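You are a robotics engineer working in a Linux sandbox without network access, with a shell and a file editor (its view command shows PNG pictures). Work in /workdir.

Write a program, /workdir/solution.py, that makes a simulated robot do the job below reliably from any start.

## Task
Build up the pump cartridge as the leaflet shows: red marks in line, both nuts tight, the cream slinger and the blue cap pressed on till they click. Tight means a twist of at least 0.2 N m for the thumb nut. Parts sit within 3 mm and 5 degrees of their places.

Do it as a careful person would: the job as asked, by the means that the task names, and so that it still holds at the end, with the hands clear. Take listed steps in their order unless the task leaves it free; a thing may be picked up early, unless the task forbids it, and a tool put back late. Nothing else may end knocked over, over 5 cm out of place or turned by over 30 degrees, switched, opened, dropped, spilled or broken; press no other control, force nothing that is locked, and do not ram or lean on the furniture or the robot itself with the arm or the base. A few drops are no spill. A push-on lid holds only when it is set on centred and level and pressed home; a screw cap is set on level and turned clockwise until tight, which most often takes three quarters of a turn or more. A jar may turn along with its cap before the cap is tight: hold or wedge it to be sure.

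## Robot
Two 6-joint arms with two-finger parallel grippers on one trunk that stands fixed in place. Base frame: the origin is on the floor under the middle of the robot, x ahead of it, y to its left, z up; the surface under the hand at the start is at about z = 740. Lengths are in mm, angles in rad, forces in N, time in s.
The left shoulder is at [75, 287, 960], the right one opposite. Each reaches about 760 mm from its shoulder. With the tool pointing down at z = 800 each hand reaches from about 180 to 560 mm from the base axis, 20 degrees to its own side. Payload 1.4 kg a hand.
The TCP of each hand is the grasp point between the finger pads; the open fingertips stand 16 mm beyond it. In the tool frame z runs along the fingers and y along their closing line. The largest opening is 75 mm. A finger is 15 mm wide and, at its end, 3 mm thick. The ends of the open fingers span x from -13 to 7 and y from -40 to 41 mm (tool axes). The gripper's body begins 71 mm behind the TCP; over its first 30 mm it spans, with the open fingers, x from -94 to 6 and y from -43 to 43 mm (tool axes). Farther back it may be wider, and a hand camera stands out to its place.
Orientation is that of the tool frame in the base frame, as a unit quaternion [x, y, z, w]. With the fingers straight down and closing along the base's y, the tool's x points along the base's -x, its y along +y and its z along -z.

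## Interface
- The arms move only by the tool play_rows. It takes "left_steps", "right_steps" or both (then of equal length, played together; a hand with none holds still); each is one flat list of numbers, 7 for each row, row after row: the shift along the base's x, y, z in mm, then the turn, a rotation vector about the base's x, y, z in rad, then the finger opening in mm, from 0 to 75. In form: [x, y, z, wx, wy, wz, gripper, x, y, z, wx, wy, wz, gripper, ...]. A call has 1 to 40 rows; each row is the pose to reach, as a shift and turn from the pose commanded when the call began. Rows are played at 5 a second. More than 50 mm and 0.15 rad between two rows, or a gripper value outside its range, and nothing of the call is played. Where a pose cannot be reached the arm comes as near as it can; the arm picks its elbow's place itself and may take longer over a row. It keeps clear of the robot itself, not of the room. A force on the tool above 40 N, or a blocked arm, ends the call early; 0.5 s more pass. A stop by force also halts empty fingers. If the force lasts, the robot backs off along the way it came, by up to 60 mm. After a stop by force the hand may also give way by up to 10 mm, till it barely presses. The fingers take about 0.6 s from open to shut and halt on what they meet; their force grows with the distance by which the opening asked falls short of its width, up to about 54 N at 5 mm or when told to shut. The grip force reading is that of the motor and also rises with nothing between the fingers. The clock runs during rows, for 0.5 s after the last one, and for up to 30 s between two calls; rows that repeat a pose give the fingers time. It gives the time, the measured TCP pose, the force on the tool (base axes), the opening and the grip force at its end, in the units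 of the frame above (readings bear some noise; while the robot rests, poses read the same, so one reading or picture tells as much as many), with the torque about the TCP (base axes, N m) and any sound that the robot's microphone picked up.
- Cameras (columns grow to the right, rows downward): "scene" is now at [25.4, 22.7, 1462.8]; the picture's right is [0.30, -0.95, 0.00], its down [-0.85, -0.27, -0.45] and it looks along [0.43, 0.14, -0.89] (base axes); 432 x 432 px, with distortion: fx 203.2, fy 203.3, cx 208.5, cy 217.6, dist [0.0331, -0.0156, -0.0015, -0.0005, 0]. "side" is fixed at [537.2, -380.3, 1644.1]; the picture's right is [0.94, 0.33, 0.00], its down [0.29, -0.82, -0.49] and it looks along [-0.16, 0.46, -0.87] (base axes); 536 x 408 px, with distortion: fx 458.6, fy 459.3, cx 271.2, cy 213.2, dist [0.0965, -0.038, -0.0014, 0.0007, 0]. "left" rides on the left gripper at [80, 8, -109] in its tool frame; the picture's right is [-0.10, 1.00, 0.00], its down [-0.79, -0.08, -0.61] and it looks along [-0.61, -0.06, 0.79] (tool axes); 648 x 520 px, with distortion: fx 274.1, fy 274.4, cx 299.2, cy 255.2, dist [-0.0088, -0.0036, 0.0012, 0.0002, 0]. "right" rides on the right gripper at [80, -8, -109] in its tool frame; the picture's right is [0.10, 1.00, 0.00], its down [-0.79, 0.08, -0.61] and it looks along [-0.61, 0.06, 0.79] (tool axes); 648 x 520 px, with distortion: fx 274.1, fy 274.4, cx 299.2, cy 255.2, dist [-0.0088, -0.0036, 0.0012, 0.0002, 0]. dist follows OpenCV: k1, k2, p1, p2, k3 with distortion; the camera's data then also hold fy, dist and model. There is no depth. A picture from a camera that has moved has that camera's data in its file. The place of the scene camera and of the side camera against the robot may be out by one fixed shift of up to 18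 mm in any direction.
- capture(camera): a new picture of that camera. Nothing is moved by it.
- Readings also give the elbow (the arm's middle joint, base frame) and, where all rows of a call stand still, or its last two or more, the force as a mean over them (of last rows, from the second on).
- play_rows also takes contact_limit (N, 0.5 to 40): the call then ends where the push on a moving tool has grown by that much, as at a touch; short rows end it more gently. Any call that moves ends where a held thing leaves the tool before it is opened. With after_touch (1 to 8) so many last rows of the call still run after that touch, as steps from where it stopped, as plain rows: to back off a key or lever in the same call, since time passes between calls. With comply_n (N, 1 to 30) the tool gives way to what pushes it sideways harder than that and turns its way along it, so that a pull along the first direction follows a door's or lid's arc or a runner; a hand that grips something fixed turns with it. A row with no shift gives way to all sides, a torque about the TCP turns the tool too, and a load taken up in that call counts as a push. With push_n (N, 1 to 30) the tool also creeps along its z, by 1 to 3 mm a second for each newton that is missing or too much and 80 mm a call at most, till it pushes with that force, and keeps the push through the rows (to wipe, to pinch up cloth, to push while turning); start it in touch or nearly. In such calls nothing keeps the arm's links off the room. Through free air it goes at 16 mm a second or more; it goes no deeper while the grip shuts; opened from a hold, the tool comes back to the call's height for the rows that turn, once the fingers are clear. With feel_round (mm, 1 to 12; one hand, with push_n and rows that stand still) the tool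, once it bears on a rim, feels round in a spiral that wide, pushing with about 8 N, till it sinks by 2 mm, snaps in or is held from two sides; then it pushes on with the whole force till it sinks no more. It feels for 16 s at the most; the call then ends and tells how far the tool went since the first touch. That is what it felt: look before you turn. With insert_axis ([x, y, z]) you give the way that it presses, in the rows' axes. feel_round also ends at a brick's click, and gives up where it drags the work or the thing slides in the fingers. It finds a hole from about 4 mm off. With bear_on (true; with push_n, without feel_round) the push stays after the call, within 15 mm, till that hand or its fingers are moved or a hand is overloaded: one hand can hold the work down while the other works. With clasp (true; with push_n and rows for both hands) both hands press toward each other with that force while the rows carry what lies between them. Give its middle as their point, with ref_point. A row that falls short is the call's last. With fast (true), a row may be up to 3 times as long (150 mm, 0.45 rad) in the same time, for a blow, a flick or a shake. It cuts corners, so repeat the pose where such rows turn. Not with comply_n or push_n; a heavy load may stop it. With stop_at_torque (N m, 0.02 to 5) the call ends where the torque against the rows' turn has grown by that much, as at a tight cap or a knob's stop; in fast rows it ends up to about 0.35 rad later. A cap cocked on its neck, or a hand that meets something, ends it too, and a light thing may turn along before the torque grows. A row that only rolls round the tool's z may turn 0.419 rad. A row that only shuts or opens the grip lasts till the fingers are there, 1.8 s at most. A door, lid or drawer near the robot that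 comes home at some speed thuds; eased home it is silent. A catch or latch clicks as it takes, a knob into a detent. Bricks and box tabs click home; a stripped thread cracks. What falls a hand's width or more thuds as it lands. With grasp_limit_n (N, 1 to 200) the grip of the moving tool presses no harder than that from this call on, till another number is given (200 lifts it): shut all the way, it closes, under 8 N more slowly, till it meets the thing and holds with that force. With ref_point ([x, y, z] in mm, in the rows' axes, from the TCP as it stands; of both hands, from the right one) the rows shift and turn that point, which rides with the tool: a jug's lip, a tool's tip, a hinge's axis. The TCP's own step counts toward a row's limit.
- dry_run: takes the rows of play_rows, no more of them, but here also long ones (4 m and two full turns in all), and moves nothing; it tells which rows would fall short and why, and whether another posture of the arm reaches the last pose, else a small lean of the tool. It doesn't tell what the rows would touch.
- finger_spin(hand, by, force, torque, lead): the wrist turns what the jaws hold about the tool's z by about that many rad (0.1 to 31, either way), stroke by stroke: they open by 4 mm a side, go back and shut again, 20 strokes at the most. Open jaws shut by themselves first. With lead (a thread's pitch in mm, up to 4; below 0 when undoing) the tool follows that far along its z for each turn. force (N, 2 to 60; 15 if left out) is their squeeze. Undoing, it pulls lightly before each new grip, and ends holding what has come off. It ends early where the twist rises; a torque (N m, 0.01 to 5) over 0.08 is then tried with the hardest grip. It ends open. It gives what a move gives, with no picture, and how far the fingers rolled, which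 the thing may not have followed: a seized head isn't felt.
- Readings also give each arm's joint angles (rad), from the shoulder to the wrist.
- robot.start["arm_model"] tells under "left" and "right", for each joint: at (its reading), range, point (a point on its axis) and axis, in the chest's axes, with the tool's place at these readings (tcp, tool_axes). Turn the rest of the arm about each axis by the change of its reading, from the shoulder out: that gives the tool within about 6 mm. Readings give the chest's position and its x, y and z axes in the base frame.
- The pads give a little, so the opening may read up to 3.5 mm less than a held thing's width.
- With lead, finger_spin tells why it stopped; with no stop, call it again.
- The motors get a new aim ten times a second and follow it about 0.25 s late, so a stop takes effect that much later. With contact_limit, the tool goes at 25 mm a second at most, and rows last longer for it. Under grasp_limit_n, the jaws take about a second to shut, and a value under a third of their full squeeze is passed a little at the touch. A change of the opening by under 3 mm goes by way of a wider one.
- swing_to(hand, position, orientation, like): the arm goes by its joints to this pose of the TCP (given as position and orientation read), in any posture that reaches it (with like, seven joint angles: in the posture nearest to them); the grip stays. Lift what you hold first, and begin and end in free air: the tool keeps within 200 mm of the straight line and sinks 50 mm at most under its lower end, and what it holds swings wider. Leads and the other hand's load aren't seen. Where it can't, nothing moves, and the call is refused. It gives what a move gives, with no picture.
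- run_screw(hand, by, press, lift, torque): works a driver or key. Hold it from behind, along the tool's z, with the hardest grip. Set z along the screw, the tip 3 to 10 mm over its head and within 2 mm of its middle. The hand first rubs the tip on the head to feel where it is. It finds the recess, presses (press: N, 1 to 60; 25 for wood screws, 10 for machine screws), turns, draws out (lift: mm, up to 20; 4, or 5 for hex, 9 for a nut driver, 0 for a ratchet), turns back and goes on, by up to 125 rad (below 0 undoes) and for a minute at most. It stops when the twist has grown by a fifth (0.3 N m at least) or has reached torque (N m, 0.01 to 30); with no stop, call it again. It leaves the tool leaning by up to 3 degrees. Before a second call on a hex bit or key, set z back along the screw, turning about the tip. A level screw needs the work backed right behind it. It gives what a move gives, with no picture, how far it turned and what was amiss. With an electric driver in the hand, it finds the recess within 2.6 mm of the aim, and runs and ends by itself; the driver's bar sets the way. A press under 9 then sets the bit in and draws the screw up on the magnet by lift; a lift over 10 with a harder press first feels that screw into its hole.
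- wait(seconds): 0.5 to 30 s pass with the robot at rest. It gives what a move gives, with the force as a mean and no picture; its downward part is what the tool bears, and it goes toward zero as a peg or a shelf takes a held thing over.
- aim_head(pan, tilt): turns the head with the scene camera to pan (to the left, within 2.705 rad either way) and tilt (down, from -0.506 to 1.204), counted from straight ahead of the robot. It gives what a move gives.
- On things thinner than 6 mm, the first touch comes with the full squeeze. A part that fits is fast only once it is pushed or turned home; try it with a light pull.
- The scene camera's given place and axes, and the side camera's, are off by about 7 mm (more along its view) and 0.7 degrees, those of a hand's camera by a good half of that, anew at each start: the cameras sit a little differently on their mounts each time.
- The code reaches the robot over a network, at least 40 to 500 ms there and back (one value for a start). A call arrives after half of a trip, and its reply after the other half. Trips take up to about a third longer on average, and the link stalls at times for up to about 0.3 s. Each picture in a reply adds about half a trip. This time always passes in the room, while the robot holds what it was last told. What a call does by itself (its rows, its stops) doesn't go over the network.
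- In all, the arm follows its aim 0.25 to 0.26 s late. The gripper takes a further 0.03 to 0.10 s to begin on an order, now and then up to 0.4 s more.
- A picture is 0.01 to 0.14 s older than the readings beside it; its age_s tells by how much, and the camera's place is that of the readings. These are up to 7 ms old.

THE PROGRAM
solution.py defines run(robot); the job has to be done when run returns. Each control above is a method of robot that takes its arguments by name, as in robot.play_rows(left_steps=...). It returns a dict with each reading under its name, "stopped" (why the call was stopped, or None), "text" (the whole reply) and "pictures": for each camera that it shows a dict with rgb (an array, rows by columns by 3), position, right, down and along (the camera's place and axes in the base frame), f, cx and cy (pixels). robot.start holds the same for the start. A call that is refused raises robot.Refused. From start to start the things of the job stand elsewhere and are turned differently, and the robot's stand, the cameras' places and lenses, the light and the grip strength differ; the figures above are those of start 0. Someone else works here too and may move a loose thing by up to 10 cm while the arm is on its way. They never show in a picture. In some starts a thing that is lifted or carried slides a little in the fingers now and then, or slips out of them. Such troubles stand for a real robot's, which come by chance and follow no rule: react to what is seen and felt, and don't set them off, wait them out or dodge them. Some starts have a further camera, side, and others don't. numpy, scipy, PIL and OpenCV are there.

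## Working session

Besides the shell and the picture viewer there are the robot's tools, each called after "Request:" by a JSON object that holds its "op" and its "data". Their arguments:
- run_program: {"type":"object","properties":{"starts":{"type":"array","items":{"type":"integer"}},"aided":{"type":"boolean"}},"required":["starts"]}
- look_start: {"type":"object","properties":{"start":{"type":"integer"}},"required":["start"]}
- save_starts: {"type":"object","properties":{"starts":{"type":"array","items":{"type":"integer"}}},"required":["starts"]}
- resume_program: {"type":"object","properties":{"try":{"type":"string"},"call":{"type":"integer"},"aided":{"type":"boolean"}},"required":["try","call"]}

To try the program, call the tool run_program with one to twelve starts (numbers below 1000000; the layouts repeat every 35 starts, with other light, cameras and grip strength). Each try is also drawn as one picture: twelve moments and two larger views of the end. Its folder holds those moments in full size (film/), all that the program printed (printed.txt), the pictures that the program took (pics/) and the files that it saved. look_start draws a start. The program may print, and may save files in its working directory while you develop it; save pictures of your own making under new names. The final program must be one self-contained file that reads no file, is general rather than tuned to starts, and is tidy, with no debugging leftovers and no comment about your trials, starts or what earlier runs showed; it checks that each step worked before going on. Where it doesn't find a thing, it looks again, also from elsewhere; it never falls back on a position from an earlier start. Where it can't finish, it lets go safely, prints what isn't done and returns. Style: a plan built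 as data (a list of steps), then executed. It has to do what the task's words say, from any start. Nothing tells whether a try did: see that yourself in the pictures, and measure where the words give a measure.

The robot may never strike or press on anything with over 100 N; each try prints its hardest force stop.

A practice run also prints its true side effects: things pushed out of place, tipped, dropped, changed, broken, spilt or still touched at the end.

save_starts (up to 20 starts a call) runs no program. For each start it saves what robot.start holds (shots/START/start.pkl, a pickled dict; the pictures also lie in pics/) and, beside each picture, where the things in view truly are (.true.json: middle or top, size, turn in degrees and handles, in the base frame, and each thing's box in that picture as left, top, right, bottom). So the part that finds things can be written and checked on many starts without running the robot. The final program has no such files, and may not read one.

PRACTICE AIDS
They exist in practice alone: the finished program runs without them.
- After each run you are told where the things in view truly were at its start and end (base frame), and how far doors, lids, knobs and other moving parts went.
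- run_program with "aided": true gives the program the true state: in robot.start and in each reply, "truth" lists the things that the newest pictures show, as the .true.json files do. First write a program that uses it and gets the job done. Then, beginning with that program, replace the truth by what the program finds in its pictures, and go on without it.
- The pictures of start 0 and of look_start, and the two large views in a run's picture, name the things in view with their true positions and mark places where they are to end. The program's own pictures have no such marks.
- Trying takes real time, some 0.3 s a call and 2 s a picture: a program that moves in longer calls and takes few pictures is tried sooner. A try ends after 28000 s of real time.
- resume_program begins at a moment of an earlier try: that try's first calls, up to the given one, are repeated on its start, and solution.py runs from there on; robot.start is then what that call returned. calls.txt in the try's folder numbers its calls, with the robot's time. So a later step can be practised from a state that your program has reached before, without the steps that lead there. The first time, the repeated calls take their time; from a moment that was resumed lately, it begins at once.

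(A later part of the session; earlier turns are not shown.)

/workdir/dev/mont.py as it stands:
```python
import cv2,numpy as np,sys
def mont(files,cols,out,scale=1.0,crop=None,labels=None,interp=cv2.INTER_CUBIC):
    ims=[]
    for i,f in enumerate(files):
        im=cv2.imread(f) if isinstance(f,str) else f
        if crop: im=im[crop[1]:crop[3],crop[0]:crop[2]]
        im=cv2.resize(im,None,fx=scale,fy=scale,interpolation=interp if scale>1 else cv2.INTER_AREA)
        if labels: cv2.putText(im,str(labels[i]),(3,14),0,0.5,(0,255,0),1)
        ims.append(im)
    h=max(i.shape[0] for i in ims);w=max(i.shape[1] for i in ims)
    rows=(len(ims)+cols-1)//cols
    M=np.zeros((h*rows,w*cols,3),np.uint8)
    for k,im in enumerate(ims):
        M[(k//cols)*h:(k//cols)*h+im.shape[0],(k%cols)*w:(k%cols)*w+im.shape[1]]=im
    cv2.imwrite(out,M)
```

Request:
{"op": "run_program", "data": {"starts": [105,106,107,108,109,110,111,112,113,114,115,116], "aided": true}}

```text
start 105: the program ran to its end; ended at 45 s after 33 calls; force stops 0; side effects: none; picture: runs/011_start105/film.png
truly, at the start (base frame, mm): cartridge stand middle [396.0, 71.0, 794.0], turned -15.0 degrees; thick stator ring middle [267.0, 303.0, 766.0], turned -92.0 degrees; middle plate middle [440.0, 534.0, 754.0], turned 21.0 degrees; thin stator ring middle [280.0, 512.0, 760.0], turned -12.0 degrees; end cover middle [402.0, 312.0, 761.0], turned -94.0 degrees; tall rotor middle [585.0, 510.0, 766.0], turned 71.0 degrees; short rotor middle [502.0, 404.0, 777.0], turned 86.0 degrees; long vane middle [298.0, -101.0, 760.0], turned -93.0 degrees; short vane middle [619.0, -186.0, 748.0], turned 14.0 degrees; dowel pin middle [363.0, -105.0, 759.0], turned -93.0 degrees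; clamp washer middle [357.0, -214.0, 764.0], turned -93.0 degrees; long vane middle [295.0, -156.0, 760.0], turned -93.0 degrees; short vane middle [224.0, -185.0, 748.0], turned 10.0 degrees; dowel pin middle [360.0, -159.0, 759.0], turned -93.0 degrees; clamp washer middle [355.0, -269.0, 764.0], turned -93.0 degrees; bearing bush middle [262.0, 91.0, 748.0], turned 19.0 degrees
truly, at the end (base frame, mm): cartridge stand middle [396.0, 71.0, 794.0], turned -15.0 degrees; thick stator ring middle [267.0, 303.0, 766.0], turned -92.0 degrees; middle plate middle [440.0, 534.0, 754.0], turned 21.0 degrees; thin stator ring middle [280.0, 512.0, 760.0], turned -12.0 degrees; end cover middle [402.0, 312.0, 761.0], turned -94.0 degrees; tall rotor middle [585.0, 510.0, 766.0], turned 71.0 degrees; short rotor middle [502.0, 404.0, 777.0], turned 86.0 degrees; long vane middle [298.0, -101.0, 760.0], turned -93.0 degrees; short vane middle [619.0, -186.0, 748.0], turned 14.0 degrees; dowel pin middle [363.0, -105.0, 759.0], turned -93.0 degrees; clamp washer middle [357.0, -214.0, 764.0], turned -93.0 degrees; long vane middle [295.0, -156.0, 760.0], turned -93.0 degrees; short vane middle [224.0, -185.0, 748.0], turned 10.0 degrees; dowel pin middle [360.0, -159.0, 759.0], turned -93.0 degrees; clamp washer middle [355.0, -269.0, 764.0], turned -93.0 degrees; bearing bush middle [262.0, 91.0, 748.0], turned 19.0 degrees
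unreachable [ 260 -520 1020]
2 play_rows None ['left hand out of reach, approached as far as the arm can: row 5 (row 5: the arm would meet the other arm; short by 8.0 mm and 0.017 rad)']
4 play_rows None ['left hand out of reach, approached as far as the arm can: row 1 (row 1: the arm would meet the other arm; short by 27.0 mm and 0.07 rad)']
6 play_rows None ['left hand out of reach, approached as far as the arm can: row 1 (row 1: the arm would meet the other arm; short by 30.0 mm and 0.052 rad)']
8 play_rows None ['left hand out of reach, approached as far as the arm can: row 1 (row 1: the arm would meet the other arm; short by 27.0 mm and 0.035 rad)']
unreachable [ 260  520 1020]
18 play_rows None ['right hand out of reach, approached as far as the arm can: row 3 (row 3: the arm would meet the other arm; short by 8.0 mm and 0.035 rad)']
20 play_rows None ['the right wrist leant on something, up to 7 N']
unreachable [ 260 -520 1020]

start 106: the program ran to its end; ended at 34 s after 33 calls; force stops 0; side effects: none; picture: runs/011_start106/film.png
truly, at the start (base frame, mm): cartridge stand middle [566.0, 100.0, 794.0], turned -79.0 degrees; thick stator ring middle [415.0, 207.0, 751.0], turned -163.0 degrees; middle plate middle [506.0, 481.0, 760.0], turned 80.0 degrees; thin stator ring middle [557.0, 375.0, 763.0], turned 14.0 degrees; end cover middle [617.0, 547.0, 758.0], turned -122.0 degrees; tall rotor middle [545.0, 248.0, 766.0], turned 37.0 degrees; short rotor middle [663.0, 397.0, 762.0], turned -85.0 degrees; long vane middle [381.0, -90.0, 760.0], turned -90.0 degrees; short vane middle [598.0, -9.0, 748.0], turned 108.0 degrees; dowel pin middle [446.0, -90.0, 759.0], turned -90.0 degrees; clamp washer middle [446.0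, -200.0, 764.0], turned -90.0 degrees; long vane middle [381.0, -145.0, 760.0], turned -90.0 degrees; short vane middle [449.0, 93.0, 748.0], turned 159.0 degrees; dowel pin middle [446.0, -145.0, 759.0], turned -90.0 degrees; clamp washer middle [446.0, -255.0, 764.0], turned -90.0 degrees; bearing bush middle [311.0, -194.0, 748.0], turned -18.0 degrees
truly, at the end (base frame, mm): cartridge stand middle [566.0, 100.0, 794.0], turned -79.0 degrees; thick stator ring middle [415.0, 207.0, 751.0], turned -163.0 degrees; middle plate middle [506.0, 481.0, 760.0], turned 80.0 degrees; thin stator ring middle [557.0, 375.0, 763.0], turned 14.0 degrees; end cover middle [617.0, 547.0, 758.0], turned -122.0 degrees; tall rotor middle [545.0, 248.0, 766.0], turned 37.0 degrees; short rotor middle [663.0, 397.0, 762.0], turned -85.0 degrees; long vane middle [381.0, -90.0, 760.0], turned -90.0 degrees; short vane middle [598.0, -9.0, 748.0], turned 108.0 degrees; dowel pin middle [446.0, -90.0, 759.0], turned -90.0 degrees; clamp washer middle [446.0, -200.0, 764.0], turned -90.0 degrees; long vane middle [381.0, -145.0, 760.0], turned -90.0 degrees; short vane middle [449.0, 93.0, 748.0], turned 159.0 degrees; dowel pin middle [446.0, -145.0, 759.0], turned -90.0 degrees; clamp washer middle [446.0, -255.0, 764.0], turned -90.0 degrees; bearing bush middle [311.0, -194.0, 748.0], turned -18.0 degrees
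unreachable [ 260 -520 1020]
2 play_rows None ['left hand out of reach, approached as far as the arm can: row 15 (row 15: the arm would meet the other arm; short by 6.0 mm and 0.0 rad)']
unreachable [ 260  520 1020]
18 play_rows None ['right hand out of reach, approached as far as the arm can: row 4 (row 4: the arm would meet the other arm; short by 15.0 mm and 0.035 rad)']
20 play_rows None ['the right forearm leant on something, up to 7 N']
unreachable [ 260 -520 1020]

start 107: the program ran to its end; ended at 37 s after 33 calls; force stops 0; side effects: none; picture: runs/011_start107/film.png
truly, at the start (base frame, mm): cartridge stand middle [438.0, 152.0, 794.0], turned 136.0 degrees; thick stator ring middle [597.0, 451.0, 751.0], turned -22.0 degrees; middle plate middle [409.0, 546.0, 760.0], turned -97.0 degrees; thin stator ring middle [297.0, 455.0, 763.0], turned 46.0 degrees; end cover middle [392.0, 411.0, 761.0], turned -97.0 degrees; tall rotor middle [501.0, 286.0, 766.0], turned -96.0 degrees; short rotor middle [385.0, 290.0, 762.0], turned 123.0 degrees; long vane middle [331.0, -40.0, 760.0], turned -90.0 degrees; short vane middle [289.0, 63.0, 748.0], turned 74.0 degrees; dowel pin middle [396.0, -40.0, 759.0], turned -90.0 degrees; clamp washer middle [396.0, -150.0, 764.0], turned -90.0 degrees; long vane middle [331.0, -95.0, 760.0], turned -90.0 degrees; short vane middle [369.0, -265.0, 748.0], turned 19.0 degrees; dowel pin middle [396.0, -95.0, 759.0], turned -90.0 degrees; clamp washer middle [396.0, -205.0, 764.0], turned -90.0 degrees; bearing bush middle [275.0, -283.0, 748.0], turned -170.0 degrees
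truly, at the end (base frame, mm): cartridge stand middle [438.0, 152.0, 794.0], turned 136.0 degrees; thick stator ring middle [597.0, 451.0, 751.0], turned -22.0 degrees; middle plate middle [409.0, 546.0, 760.0], turned -97.0 degrees; thin stator ring middle [297.0, 455.0, 763.0], turned 46.0 degrees; end cover middle [392.0, 411.0, 761.0], turned -97.0 degrees; tall rotor middle [501.0, 286.0, 766.0], turned -96.0 degrees; short rotor middle [385.0, 290.0, 762.0], turned 123.0 degrees; long vane middle [331.0, -40.0, 760.0], turned -90.0 degrees; short vane middle [289.0, 63.0, 748.0], turned 74.0 degrees; dowel pin middle [396.0, -40.0, 759.0], turned -90.0 degrees; clamp washer middle [396.0, -150.0, 764.0], turned -90.0 degrees; long vane middle [331.0, -95.0, 760.0], turned -90.0 degrees; short vane middle [369.0, -265.0, 748.0], turned 19.0 degrees; dowel pin middle [396.0, -95.0, 759.0], turned -90.0 degrees; clamp washer middle [396.0, -205.0, 764.0], turned -90.0 degrees; bearing bush middle [275.0, -283.0, 748.0], turned -170.0 degrees
unreachable [ 260 -520 1020]
unreachable [ 260  520 1020]
18 play_rows None ['right hand out of reach, approached as far as the arm can: row 14 (row 14: the arm would meet the other arm; short by 35.0 mm and 0.035 rad)']
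20 play_rows None ['right hand out of reach, approached as far as the arm can: row 1 (row 1: the arm would meet the other arm; short by 6.0 mm and 0.017 rad)']
unreachable [ 260 -520 1020]

start 108: the program ran to its end; ended at 48 s after 33 calls; force stops 0; side effects: none; picture: runs/011_start108/film.png
truly, at the start (base frame, mm): cartridge stand middle [561.0, 158.0, 794.0], turned -72.0 degrees; thick stator ring middle [328.0, 357.0, 763.0], turned -173.0 degrees; middle plate middle [637.0, 591.0, 754.0], turned 111.0 degrees; thin stator ring middle [410.0, 207.0, 748.0], turned 134.0 degrees; end cover middle [342.0, 523.0, 761.0], turned -178.0 degrees; tall rotor middle [686.0, 453.0, 766.0], turned -153.0 degrees; short rotor middle [371.0, 606.0, 777.0], turned -179.0 degrees; long vane middle [381.0, -40.0, 760.0], turned -90.0 degrees; dowel pin middle [446.0, -40.0, 759.0], turned -90.0 degrees; clamp washer middle [446.0, -150.0, 764.0], turned -90.0 degrees; long vane middle [381.0, -95.0, 760.0], turned -90.0 degrees; short vane middle [338.0, 74.0, 748.0], turned 178.0 degrees; dowel pin middle [446.0, -95.0, 759.0], turned -90.0 degrees; clamp washer middle [446.0, -205.0, 764.0], turned -90.0 degrees; bearing bush middle [347.0, 113.0, 748.0], turned -149.0 degrees; exhaust valve middle [344.0, 23.0, 750.0], turned 174.0 degrees
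truly, at the end (base frame, mm): cartridge stand middle [561.0, 158.0, 794.0], turned -72.0 degrees; thick stator ring middle [328.0, 357.0, 763.0], turned -173.0 degrees; middle plate middle [637.0, 591.0, 754.0], turned 111.0 degrees; thin stator ring middle [410.0, 207.0, 748.0], turned 134.0 degrees; end cover middle [342.0, 523.0, 761.0], turned -178.0 degrees; tall rotor middle [686.0, 453.0, 766.0], turned -153.0 degrees; short rotor middle [371.0, 606.0, 777.0], turned -179.0 degrees; long vane middle [381.0, -40.0, 760.0], turned -90.0 degrees; short vane middle [685.0, -11.0, 748.0], turned 99.0 degrees; dowel pin middle [446.0, -40.0, 759.0], turned -90.0 degrees; clamp washer middle [446.0, -150.0, 764.0], turned -90.0 degrees; long vane middle [381.0, -95.0, 760.0], turned -90.0 degrees; short vane middle [338.0, 74.0, 748.0], turned 178.0 degrees; dowel pin middle [446.0, -95.0, 759.0], turned -90.0 degrees; clamp washer middle [446.0, -205.0, 764.0], turned -90.0 degrees; bearing bush middle [347.0, 113.0, 748.0], turned -149.0 degrees
unreachable [ 260 -520 1020]
unreachable [ 260  520 1020]
18 play_rows None ['right hand out of reach, approached as far as the arm can: row 13 (row 13: the arm would meet the other arm; short by 33.0 mm and 0.035 rad)']
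unreachable [ 260 -520 1020]

start 109: the program ran to its end; ended at 50 s after 33 calls; force stops 0; side effects: none; picture: runs/011_start109/film.png
truly, at the start (base frame, mm): cartridge stand middle [603.0, 111.0, 794.0], turned 69.0 degrees; thick stator ring middle [416.0, 378.0, 766.0], turned 92.0 degrees; middle plate middle [726.0, 581.0, 755.0], turned -179.0 degrees; thin stator ring middle [564.0, 603.0, 762.0], turned 93.0 degrees; end cover middle [426.0, 508.0, 761.0], turned -1.0 degrees; tall rotor middle [686.0, 378.0, 764.0], turned -146.0 degrees; short rotor middle [555.0, 478.0, 777.0], turned 108.0 degrees; long vane middle [431.0, -40.0, 760.0], turned -90.0 degrees; short vane middle [478.0, 195.0, 748.0], turned -126.0 degrees; dowel pin middle [496.0, -40.0, 759.0], turned -90.0 degrees; clamp washer middle [496.0, -150.0, 764.0], turned -90.0 degrees; long vane middle [431.0, -95.0, 760.0], turned -90.0 degrees; short vane middle [444.0, -339.0, 748.0], turned 79.0 degrees; dowel pin middle [496.0, -95.0, 759.0], turned -90.0 degrees; clamp washer middle [496.0, -205.0, 764.0], turned -90.0 degrees; bearing bush middle [675.0, 245.0, 748.0], turned -106.0 degrees
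truly, at the end (base frame, mm): cartridge stand middle [603.0, 111.0, 794.0], turned 69.0 degrees; thick stator ring middle [416.0, 378.0, 766.0], turned 92.0 degrees; middle plate middle [726.0, 581.0, 755.0], turned -179.0 degrees; thin stator ring middle [564.0, 603.0, 762.0], turned 93.0 degrees; end cover middle [426.0, 508.0, 761.0], turned -1.0 degrees; tall rotor middle [686.0, 378.0, 764.0], turned -146.0 degrees; short rotor middle [555.0, 478.0, 777.0], turned 108.0 degrees; long vane middle [431.0, -40.0, 760.0], turned -90.0 degrees; short vane middle [478.0, 195.0, 748.0], turned -126.0 degrees; dowel pin middle [496.0, -40.0, 759.0], turned -90.0 degrees; clamp washer middle [496.0, -150.0, 764.0], turned -90.0 degrees; long vane middle [431.0, -95.0, 760.0], turned -90.0 degrees; dowel pin middle [496.0, -95.0, 759.0], turned -90.0 degrees; clamp washer middle [496.0, -205.0, 764.0], turned -90.0 degrees; bearing bush middle [675.0, 245.0, 748.0], turned -106.0 degrees; exhaust valve middle [637.0, -275.0, 750.0], turned -34.0 degrees
unreachable [ 260 -520 1020]
2 play_rows None ['left hand out of reach, approached as far as the arm can: row 15 (row 15: the arm would meet the other arm; short by 19.0 mm and 0.017 rad)']
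unreachable [ 260  520 1020]
18 play_rows None ['right hand out of reach, approached as far as the arm can: row 3 (row 3: the arm would meet the other arm; short by 6.0 mm and 0.017 rad)']
unreachable [ 260 -520 1020]

start 110: the program ran to its end; ended at 39 s after 33 calls; force stops 0; side effects: none; picture: runs/011_start110/film.png
truly, at the start (base frame, mm): cartridge stand middle [524.0, 233.0, 794.0], turned 179.0 degrees; thick stator ring middle [364.0, 132.0, 751.0], turned 27.0 degrees; middle plate middle [514.0, 560.0, 760.0], turned 96.0 degrees; thin stator ring middle [379.0, 549.0, 763.0], turned 40.0 degrees; end cover middle [499.0, 394.0, 761.0], turned -88.0 degrees; tall rotor middle [621.0, 98.0, 766.0], turned -82.0 degrees; short rotor middle [598.0, 586.0, 777.0], turned 84.0 degrees; long vane middle [381.0, -40.0, 760.0], turned -90.0 degrees; short vane middle [440.0, -294.0, 748.0], turned 70.0 degrees; dowel pin middle [446.0, -40.0, 759.0], turned -90.0 degrees; clamp washer middle [446.0, -150.0, 764.0], turned -90.0 degrees; long vane middle [381.0, -95.0, 760.0], turned -90.0 degrees; short vane middle [320.0, -106.0, 748.0], turned -3.0 degrees; dowel pin middle [446.0, -95.0, 759.0], turned -90.0 degrees; clamp washer middle [446.0, -205.0, 764.0], turned -90.0 degrees; bearing bush middle [445.0, 43.0, 748.0], turned -110.0 degrees
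truly, at the end (base frame, mm): cartridge stand middle [524.0, 233.0, 794.0], turned 179.0 degrees; thick stator ring middle [364.0, 132.0, 751.0], turned 27.0 degrees; middle plate middle [514.0, 560.0, 760.0], turned 96.0 degrees; thin stator ring middle [379.0, 549.0, 763.0], turned 40.0 degrees; end cover middle [499.0, 394.0, 761.0], turned -88.0 degrees; tall rotor middle [621.0, 98.0, 766.0], turned -82.0 degrees; short rotor middle [598.0, 586.0, 777.0], turned 84.0 degrees; long vane middle [381.0, -40.0, 760.0], turned -90.0 degrees; short vane middle [440.0, -294.0, 748.0], turned 70.0 degrees; dowel pin middle [446.0, -40.0, 759.0], turned -90.0 degrees; clamp washer middle [446.0, -150.0, 764.0], turned -90.0 degrees; long vane middle [381.0, -95.0, 760.0], turned -90.0 degrees; short vane middle [320.0, -106.0, 748.0], turned -3.0 degrees; dowel pin middle [446.0, -95.0, 759.0], turned -90.0 degrees; clamp washer middle [446.0, -205.0, 764.0], turned -90.0 degrees; bearing bush middle [445.0, 43.0, 748.0], turned -110.0 degrees
unreachable [ 260 -520 1020]
unreachable [ 260  520 1020]
18 play_rows None ['right hand out of reach, approached as far as the arm can: row 13 (row 13: the arm would meet the other arm; short by 32.0 mm and 0.035 rad)']
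unreachable [ 260 -520 1020]

start 111: the program ran to its end; ended at 37 s after 33 calls; force stops 0; side effects: none; picture: runs/011_start111/film.png
truly, at the start (base frame, mm): cartridge stand middle [496.0, 224.0, 794.0], turned -7.0 degrees; thick stator ring middle [392.0, 455.0, 766.0], turned -87.0 degrees; middle plate middle [399.0, 560.0, 760.0], turned 177.0 degrees; thin stator ring middle [338.0, 314.0, 748.0], turned -138.0 degrees; end cover middle [593.0, 399.0, 760.0], turned -145.0 degrees; tall rotor middle [472.0, 678.0, 764.0], turned 56.0 degrees; short rotor middle [582.0, 537.0, 777.0], turned -40.0 degrees; long vane middle [381.0, 10.0, 760.0], turned -90.0 degrees; short vane middle [542.0, 95.0, 748.0], turned -87.0 degrees; dowel pin middle [446.0, 10.0, 759.0], turned -90.0 degrees; clamp washer middle [446.0, -100.0, 764.0], turned -90.0 degrees; long vane middle [381.0, -45.0, 760.0], turned -90.0 degrees; short vane middle [538.0, -283.0, 748.0], turned -23.0 degrees; dowel pin middle [446.0, -45.0, 759.0], turned -90.0 degrees; clamp washer middle [446.0, -155.0, 764.0], turned -90.0 degrees; bearing bush middle [489.0, -312.0, 748.0], turned 129.0 degrees
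truly, at the end (base frame, mm): cartridge stand middle [496.0, 224.0, 794.0], turned -7.0 degrees; thick stator ring middle [392.0, 455.0, 766.0], turned -87.0 degrees; middle plate middle [399.0, 560.0, 760.0], turned 177.0 degrees; thin stator ring middle [338.0, 314.0, 748.0], turned -138.0 degrees; end cover middle [593.0, 399.0, 760.0], turned -145.0 degrees; tall rotor middle [472.0, 678.0, 764.0], turned 56.0 degrees; short rotor middle [582.0, 537.0, 777.0], turned -40.0 degrees; long vane middle [381.0, 10.0, 760.0], turned -90.0 degrees; short vane middle [542.0, 95.0, 748.0], turned -87.0 degrees; dowel pin middle [446.0, 10.0, 759.0], turned -90.0 degrees; clamp washer middle [446.0, -100.0, 764.0], turned -90.0 degrees; long vane middle [381.0, -45.0, 760.0], turned -90.0 degrees; short vane middle [538.0, -283.0, 748.0], turned -23.0 degrees; dowel pin middle [446.0, -45.0, 759.0], turned -90.0 degrees; clamp washer middle [446.0, -155.0, 764.0], turned -90.0 degrees; bearing bush middle [489.0, -312.0, 748.0], turned 129.0 degrees
unreachable [ 260 -520 1020]
2 play_rows None ['left hand out of reach, approached as far as the arm can: row 6 (row 6: the arm would meet the other arm; short by 22.0 mm and 0.052 rad)']
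unreachable [ 260  520 1020]
18 play_rows None ['right hand out of reach, approached as far as the arm can: row 3 (row 3: the arm would meet the other arm; short by 6.0 mm and 0.017 rad)']
unreachable [ 260 -520 1020]

start 112: the program ran to its end; ended at 36 s after 33 calls; force stops 0; side effects: none; picture: runs/011_start112/film.png
truly, at the start (base frame, mm): cartridge stand middle [631.0, 74.0, 794.0], turned 80.0 degrees; thick stator ring middle [403.0, 140.0, 751.0], turned -24.0 degrees; middle plate middle [691.0, 437.0, 754.0], turned 9.0 degrees; thin stator ring middle [356.0, 554.0, 757.0], turned 40.0 degrees; end cover middle [418.0, 298.0, 761.0], turned -82.0 degrees; tall rotor middle [635.0, 209.0, 766.0], turned -176.0 degrees; short rotor middle [595.0, 428.0, 777.0], turned 92.0 degrees; long vane middle [431.0, -90.0, 760.0], turned -90.0 degrees; short vane middle [453.0, -379.0, 748.0], turned -125.0 degrees; dowel pin middle [496.0, -90.0, 759.0], turned -90.0 degrees; clamp washer middle [496.0, -200.0, 764.0], turned -90.0 degrees; long vane middle [431.0, -145.0, 760.0], turned -90.0 degrees; short vane middle [504.0, -358.0, 748.0], turned 0.0 degrees; dowel pin middle [496.0, -145.0, 759.0], turned -90.0 degrees; clamp washer middle [496.0, -255.0, 764.0], turned -90.0 degrees; bearing bush middle [595.0, -356.0, 748.0], turned 175.0 degrees
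truly, at the end (base frame, mm): cartridge stand middle [631.0, 74.0, 794.0], turned 80.0 degrees; thick stator ring middle [403.0, 140.0, 751.0], turned -24.0 degrees; middle plate middle [691.0, 437.0, 754.0], turned 9.0 degrees; thin stator ring middle [356.0, 554.0, 757.0], turned 40.0 degrees; end cover middle [418.0, 298.0, 761.0], turned -82.0 degrees; tall rotor middle [635.0, 209.0, 766.0], turned -176.0 degrees; short rotor middle [595.0, 428.0, 777.0], turned 92.0 degrees; long vane middle [431.0, -90.0, 760.0], turned -90.0 degrees; dowel pin middle [496.0, -90.0, 759.0], turned -90.0 degrees; clamp washer middle [496.0, -200.0, 764.0], turned -90.0 degrees; long vane middle [431.0, -145.0, 760.0], turned -90.0 degrees; dowel pin middle [496.0, -145.0, 759.0], turned -90.0 degrees; clamp washer middle [496.0, -255.0, 764.0], turned -90.0 degrees; bearing bush middle [595.0, -356.0, 748.0], turned 175.0 degrees; exhaust valve middle [672.0, -35.0, 750.0], turned -85.0 degrees; thumb nut middle [587.0, -105.0, 764.0], turned 14.0 degrees
unreachable [ 260 -520 1020]
unreachable [ 260  520 1020]
18 play_rows None ['right hand out of reach, approached as far as the arm can: row 6 (row 6: the arm would meet the other arm; short by 36.0 mm and 0.07 rad)']
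unreachable [ 260 -520 1020]

start 113: the program ran to its end; ended at 34 s after 33 calls; force stops 0; side effects: none; picture: runs/011_start113/film.png
truly, at the start (base frame, mm): cartridge stand middle [478.0, 135.0, 794.0], turned -112.0 degrees; thick stator ring middle [362.0, 346.0, 766.0], turned 14.0 degrees; middle plate middle [352.0, 513.0, 760.0], turned 15.0 degrees; thin stator ring middle [253.0, 615.0, 757.0], turned 105.0 degrees; end cover middle [483.0, 358.0, 761.0], turned 4.0 degrees; tall rotor middle [274.0, 158.0, 766.0], turned -154.0 degrees; short rotor middle [204.0, 354.0, 769.0], turned 135.0 degrees; long vane middle [280.0, -37.0, 760.0], turned -86.0 degrees; short vane middle [354.0, -342.0, 748.0], turned -145.0 degrees; dowel pin middle [345.0, -32.0, 759.0], turned -86.0 degrees; clamp washer middle [352.0, -142.0, 764.0], turned -86.0 degrees; long vane middle [284.0, -91.0, 760.0], turned -86.0 degrees; short vane middle [254.0, -258.0, 748.0], turned 139.0 degrees; dowel pin middle [349.0, -87.0, 759.0], turned -86.0 degrees; clamp washer middle [356.0, -197.0, 764.0], turned -86.0 degrees; bearing bush middle [207.0, -152.0, 748.0], turned 83.0 degrees
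truly, at the end (base frame, mm): cartridge stand middle [478.0, 135.0, 794.0], turned -112.0 degrees; thick stator ring middle [362.0, 346.0, 766.0], turned 14.0 degrees; middle plate middle [352.0, 513.0, 760.0], turned 15.0 degrees; thin stator ring middle [253.0, 615.0, 757.0], turned 105.0 degrees; end cover middle [483.0, 358.0, 761.0], turned 4.0 degrees; tall rotor middle [274.0, 158.0, 766.0], turned -154.0 degrees; short rotor middle [204.0, 354.0, 769.0], turned 135.0 degrees; long vane middle [280.0, -37.0, 760.0], turned -86.0 degrees; clamp washer middle [352.0, -142.0, 764.0], turned -86.0 degrees; long vane middle [284.0, -91.0, 760.0], turned -86.0 degrees; short vane middle [254.0, -258.0, 748.0], turned 139.0 degrees; dowel pin middle [349.0, -87.0, 759.0], turned -86.0 degrees; clamp washer middle [356.0, -197.0, 764.0], turned -86.0 degrees; bearing bush middle [207.0, -152.0, 748.0], turned 83.0 degrees; exhaust valve middle [379.0, -288.0, 750.0], turned 165.0 degrees; thumb nut middle [558.0, -213.0, 752.0], turned -77.0 degrees
unreachable [ 260 -520 1020]
unreachable [ 260  520 1020]
18 play_rows None ['right hand out of reach, approached as far as the arm can: row 4 (row 4: the arm would meet the other arm; short by 8.0 mm and 0.017 rad)']
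unreachable [ 260 -520 1020]

start 114: the program ran to its end; ended at 37 s after 33 calls; force stops 0; side effects: none; picture: runs/011_start114/film.png
truly, at the start (base frame, mm): cartridge stand middle [524.0, 35.0, 794.0], turned 15.0 degrees; thick stator ring middle [275.0, 302.0, 766.0], turned 163.0 degrees; middle plate middle [326.0, 552.0, 755.0], turned 44.0 degrees; thin stator ring middle [296.0, 444.0, 763.0], turned -4.0 degrees; end cover middle [570.0, 491.0, 755.0], turned 92.0 degrees; tall rotor middle [671.0, 376.0, 766.0], turned 6.0 degrees; short rotor middle [468.0, 461.0, 777.0], turned -113.0 degrees; long vane middle [331.0, -90.0, 760.0], turned -90.0 degrees; short vane middle [428.0, 145.0, 748.0], turned -101.0 degrees; dowel pin middle [396.0, -90.0, 759.0], turned -90.0 degrees; clamp washer middle [396.0, -200.0, 764.0], turned -90.0 degrees; long vane middle [331.0, -145.0, 760.0], turned -90.0 degrees; short vane middle [237.0, 12.0, 748.0], turned 111.0 degrees; dowel pin middle [396.0, -145.0, 759.0], turned -90.0 degrees; clamp washer middle [396.0, -255.0, 764.0], turned -90.0 degrees; bearing bush middle [625.0, -174.0, 748.0], turned 106.0 degrees
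truly, at the end (base frame, mm): cartridge stand middle [524.0, 35.0, 794.0], turned 15.0 degrees; thick stator ring middle [275.0, 302.0, 766.0], turned 163.0 degrees; middle plate middle [326.0, 552.0, 755.0], turned 44.0 degrees; thin stator ring middle [296.0, 444.0, 763.0], turned -4.0 degrees; end cover middle [570.0, 491.0, 755.0], turned 92.0 degrees; tall rotor middle [671.0, 376.0, 766.0], turned 6.0 degrees; short rotor middle [468.0, 461.0, 777.0], turned -113.0 degrees; long vane middle [331.0, -90.0, 760.0], turned -90.0 degrees; short vane middle [428.0, 145.0, 748.0], turned -101.0 degrees; dowel pin middle [396.0, -90.0, 759.0], turned -90.0 degrees; clamp washer middle [396.0, -200.0, 764.0], turned -90.0 degrees; long vane middle [331.0, -145.0, 760.0], turned -90.0 degrees; short vane middle [237.0, 12.0, 748.0], turned 111.0 degrees; dowel pin middle [396.0, -145.0, 759.0], turned -90.0 degrees; clamp washer middle [396.0, -255.0, 764.0], turned -90.0 degrees; bearing bush middle [625.0, -174.0, 748.0], turned 106.0 degrees
unreachable [ 260 -520 1020]
2 play_rows None ['left hand out of reach, approached as far as the arm can: row 4 (row 4: the arm would meet the other arm; short by 14.0 mm and 0.052 rad)']
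4 play_rows None ['left hand out of reach, approached as far as the arm can: row 1 (row 1: the arm would meet the other arm; short by 36.0 mm and 0.087 rad)']
6 play_rows None ['left hand out of reach, approached as far as the arm can: row 1 (row 1: the arm would meet the other arm; short by 34.0 mm and 0.07 rad)']
unreachable [ 260  520 1020]
18 play_rows None ['right hand out of reach, approached as far as the arm can: row 3 (row 3: the arm would meet the other arm; short by 11.0 mm and 0.035 rad)']
unreachable [ 260 -520 1020]

start 115: the program ran to its end; ended at 35 s after 33 calls; force stops 0; side effects: none; picture: runs/011_start115/film.png
truly, at the start (base frame, mm): cartridge stand middle [526.0, 184.0, 794.0], turned -84.0 degrees; thick stator ring middle [305.0, 539.0, 759.0], turned -81.0 degrees; middle plate middle [379.0, 256.0, 745.0], turned 140.0 degrees; thin stator ring middle [434.0, 613.0, 763.0], turned 117.0 degrees; end cover middle [423.0, 469.0, 761.0], turned -177.0 degrees; tall rotor middle [643.0, 222.0, 766.0], turned -137.0 degrees; short rotor middle [668.0, 533.0, 755.0], turned -155.0 degrees; long vane middle [381.0, -40.0, 760.0], turned -90.0 degrees; short vane middle [559.0, 40.0, 748.0], turned -118.0 degrees; dowel pin middle [446.0, -40.0, 759.0], turned -90.0 degrees; clamp washer middle [446.0, -150.0, 764.0], turned -90.0 degrees; long vane middle [381.0, -95.0, 760.0], turned -90.0 degrees; short vane middle [580.0, -295.0, 748.0], turned -74.0 degrees; dowel pin middle [446.0, -95.0, 759.0], turned -90.0 degrees; clamp washer middle [446.0, -205.0, 764.0], turned -90.0 degrees; bearing bush middle [502.0, 38.0, 748.0], turned 89.0 degrees
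truly, at the end (base frame, mm): cartridge stand middle [526.0, 184.0, 794.0], turned -84.0 degrees; thick stator ring middle [305.0, 539.0, 759.0], turned -81.0 degrees; middle plate middle [379.0, 256.0, 745.0], turned 140.0 degrees; thin stator ring middle [434.0, 613.0, 763.0], turned 117.0 degrees; end cover middle [423.0, 469.0, 761.0], turned -177.0 degrees; tall rotor middle [643.0, 222.0, 766.0], turned -137.0 degrees; long vane middle [381.0, -40.0, 760.0], turned -90.0 degrees; short vane middle [559.0, 40.0, 748.0], turned -118.0 degrees; dowel pin middle [446.0, -40.0, 759.0], turned -90.0 degrees; clamp washer middle [446.0, -150.0, 764.0], turned -90.0 degrees; long vane middle [381.0, -95.0, 760.0], turned -90.0 degrees; short vane middle [580.0, -295.0, 748.0], turned -74.0 degrees; dowel pin middle [446.0, -95.0, 759.0], turned -90.0 degrees; clamp washer middle [446.0, -205.0, 764.0], turned -90.0 degrees; bearing bush middle [502.0, 38.0, 748.0], turned 89.0 degrees; exhaust valve middle [366.0, 105.0, 750.0], turned 126.0 degrees
unreachable [ 260 -520 1020]
unreachable [ 260  520 1020]
18 play_rows None ['right hand out of reach, approached as far as the arm can: row 13 (row 13: the arm would meet the other arm; short by 37.0 mm and 0.035 rad)', 'the right forearm leant on something, up to 5 N']
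20 play_rows None ['right hand out of reach, approached as far as the arm can: row 1 (row 1: the arm would meet the other arm; short by 7.0 mm and 0.017 rad)']
unreachable [ 260 -520 1020]

start 116: the program ran to its end; ended at 37 s after 33 calls; force stops 0; side effects: none; picture: runs/011_start116/film.png
truly, at the start (base frame, mm): cartridge stand middle [558.0, 165.0, 794.0], turned 171.0 degrees; thick stator ring middle [370.0, 303.0, 751.0], turned 172.0 degrees; middle plate middle [394.0, 613.0, 760.0], turned -86.0 degrees; thin stator ring middle [347.0, 464.0, 763.0], turned -128.0 degrees; end cover middle [510.0, 535.0, 761.0], turned 94.0 degrees; tall rotor middle [566.0, 296.0, 766.0], turned 7.0 degrees; short rotor middle [612.0, 502.0, 777.0], turned 141.0 degrees; long vane middle [381.0, 10.0, 760.0], turned -90.0 degrees; short vane middle [434.0, 107.0, 748.0], turned 34.0 degrees; dowel pin middle [446.0, 10.0, 759.0], turned -90.0 degrees; clamp washer middle [446.0, -100.0, 764.0], turned -90.0 degrees; long vane middle [381.0, -45.0, 760.0], turned -90.0 degrees; short vane middle [608.0, 77.0, 748.0], turned -114.0 degrees; dowel pin middle [446.0, -45.0, 759.0], turned -90.0 degrees; clamp washer middle [446.0, -155.0, 764.0], turned -90.0 degrees; bearing bush middle [644.0, 61.0, 748.0], turned 85.0 degrees
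truly, at the end (base frame, mm): cartridge stand middle [558.0, 165.0, 794.0], turned 171.0 degrees; thick stator ring middle [370.0, 303.0, 751.0], turned 172.0 degrees; middle plate middle [394.0, 613.0, 760.0], turned -86.0 degrees; thin stator ring middle [347.0, 464.0, 763.0], turned -128.0 degrees; end cover middle [510.0, 535.0, 761.0], turned 94.0 degrees; tall rotor middle [566.0, 296.0, 766.0], turned 7.0 degrees; short rotor middle [612.0, 502.0, 777.0], turned 141.0 degrees; long vane middle [381.0, 10.0, 760.0], turned -90.0 degrees; short vane middle [434.0, 107.0, 748.0], turned 34.0 degrees; dowel pin middle [446.0, 10.0, 759.0], turned -90.0 degrees; clamp washer middle [446.0, -100.0, 764.0], turned -90.0 degrees; long vane middle [381.0, -45.0, 760.0], turned -90.0 degrees; short vane middle [608.0, 77.0, 748.0], turned -114.0 degrees; dowel pin middle [446.0, -45.0, 759.0], turned -90.0 degrees; clamp washer middle [446.0, -155.0, 764.0], turned -90.0 degrees; bearing bush middle [644.0, 61.0, 748.0], turned 85.0 degrees
unreachable [ 260 -520 1020]
unreachable [ 260  520 1020]
18 play_rows None ['right hand out of reach, approached as far as the arm can: row 12 (row 12: the arm would meet the other arm; short by 36.0 mm and 0.035 rad)']
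unreachable [ 260 -520 1020]
```

```bash
cd /workdir; python -c "
import sys;sys.path.insert(0,'dev')
from mont import *
import glob
f=[sorted(glob.glob(f'runs/011_start{s}/c0*.png'))[i] for s,i in [(113,4),(113,6),(113,10),(113,14),(115,4),(115,10)]]
ims=[cv2.imread(x)[::-1,::-1].copy() for x in f]
mont(ims,3,'v/a.png',1)
"
```

```text
(no output)
```

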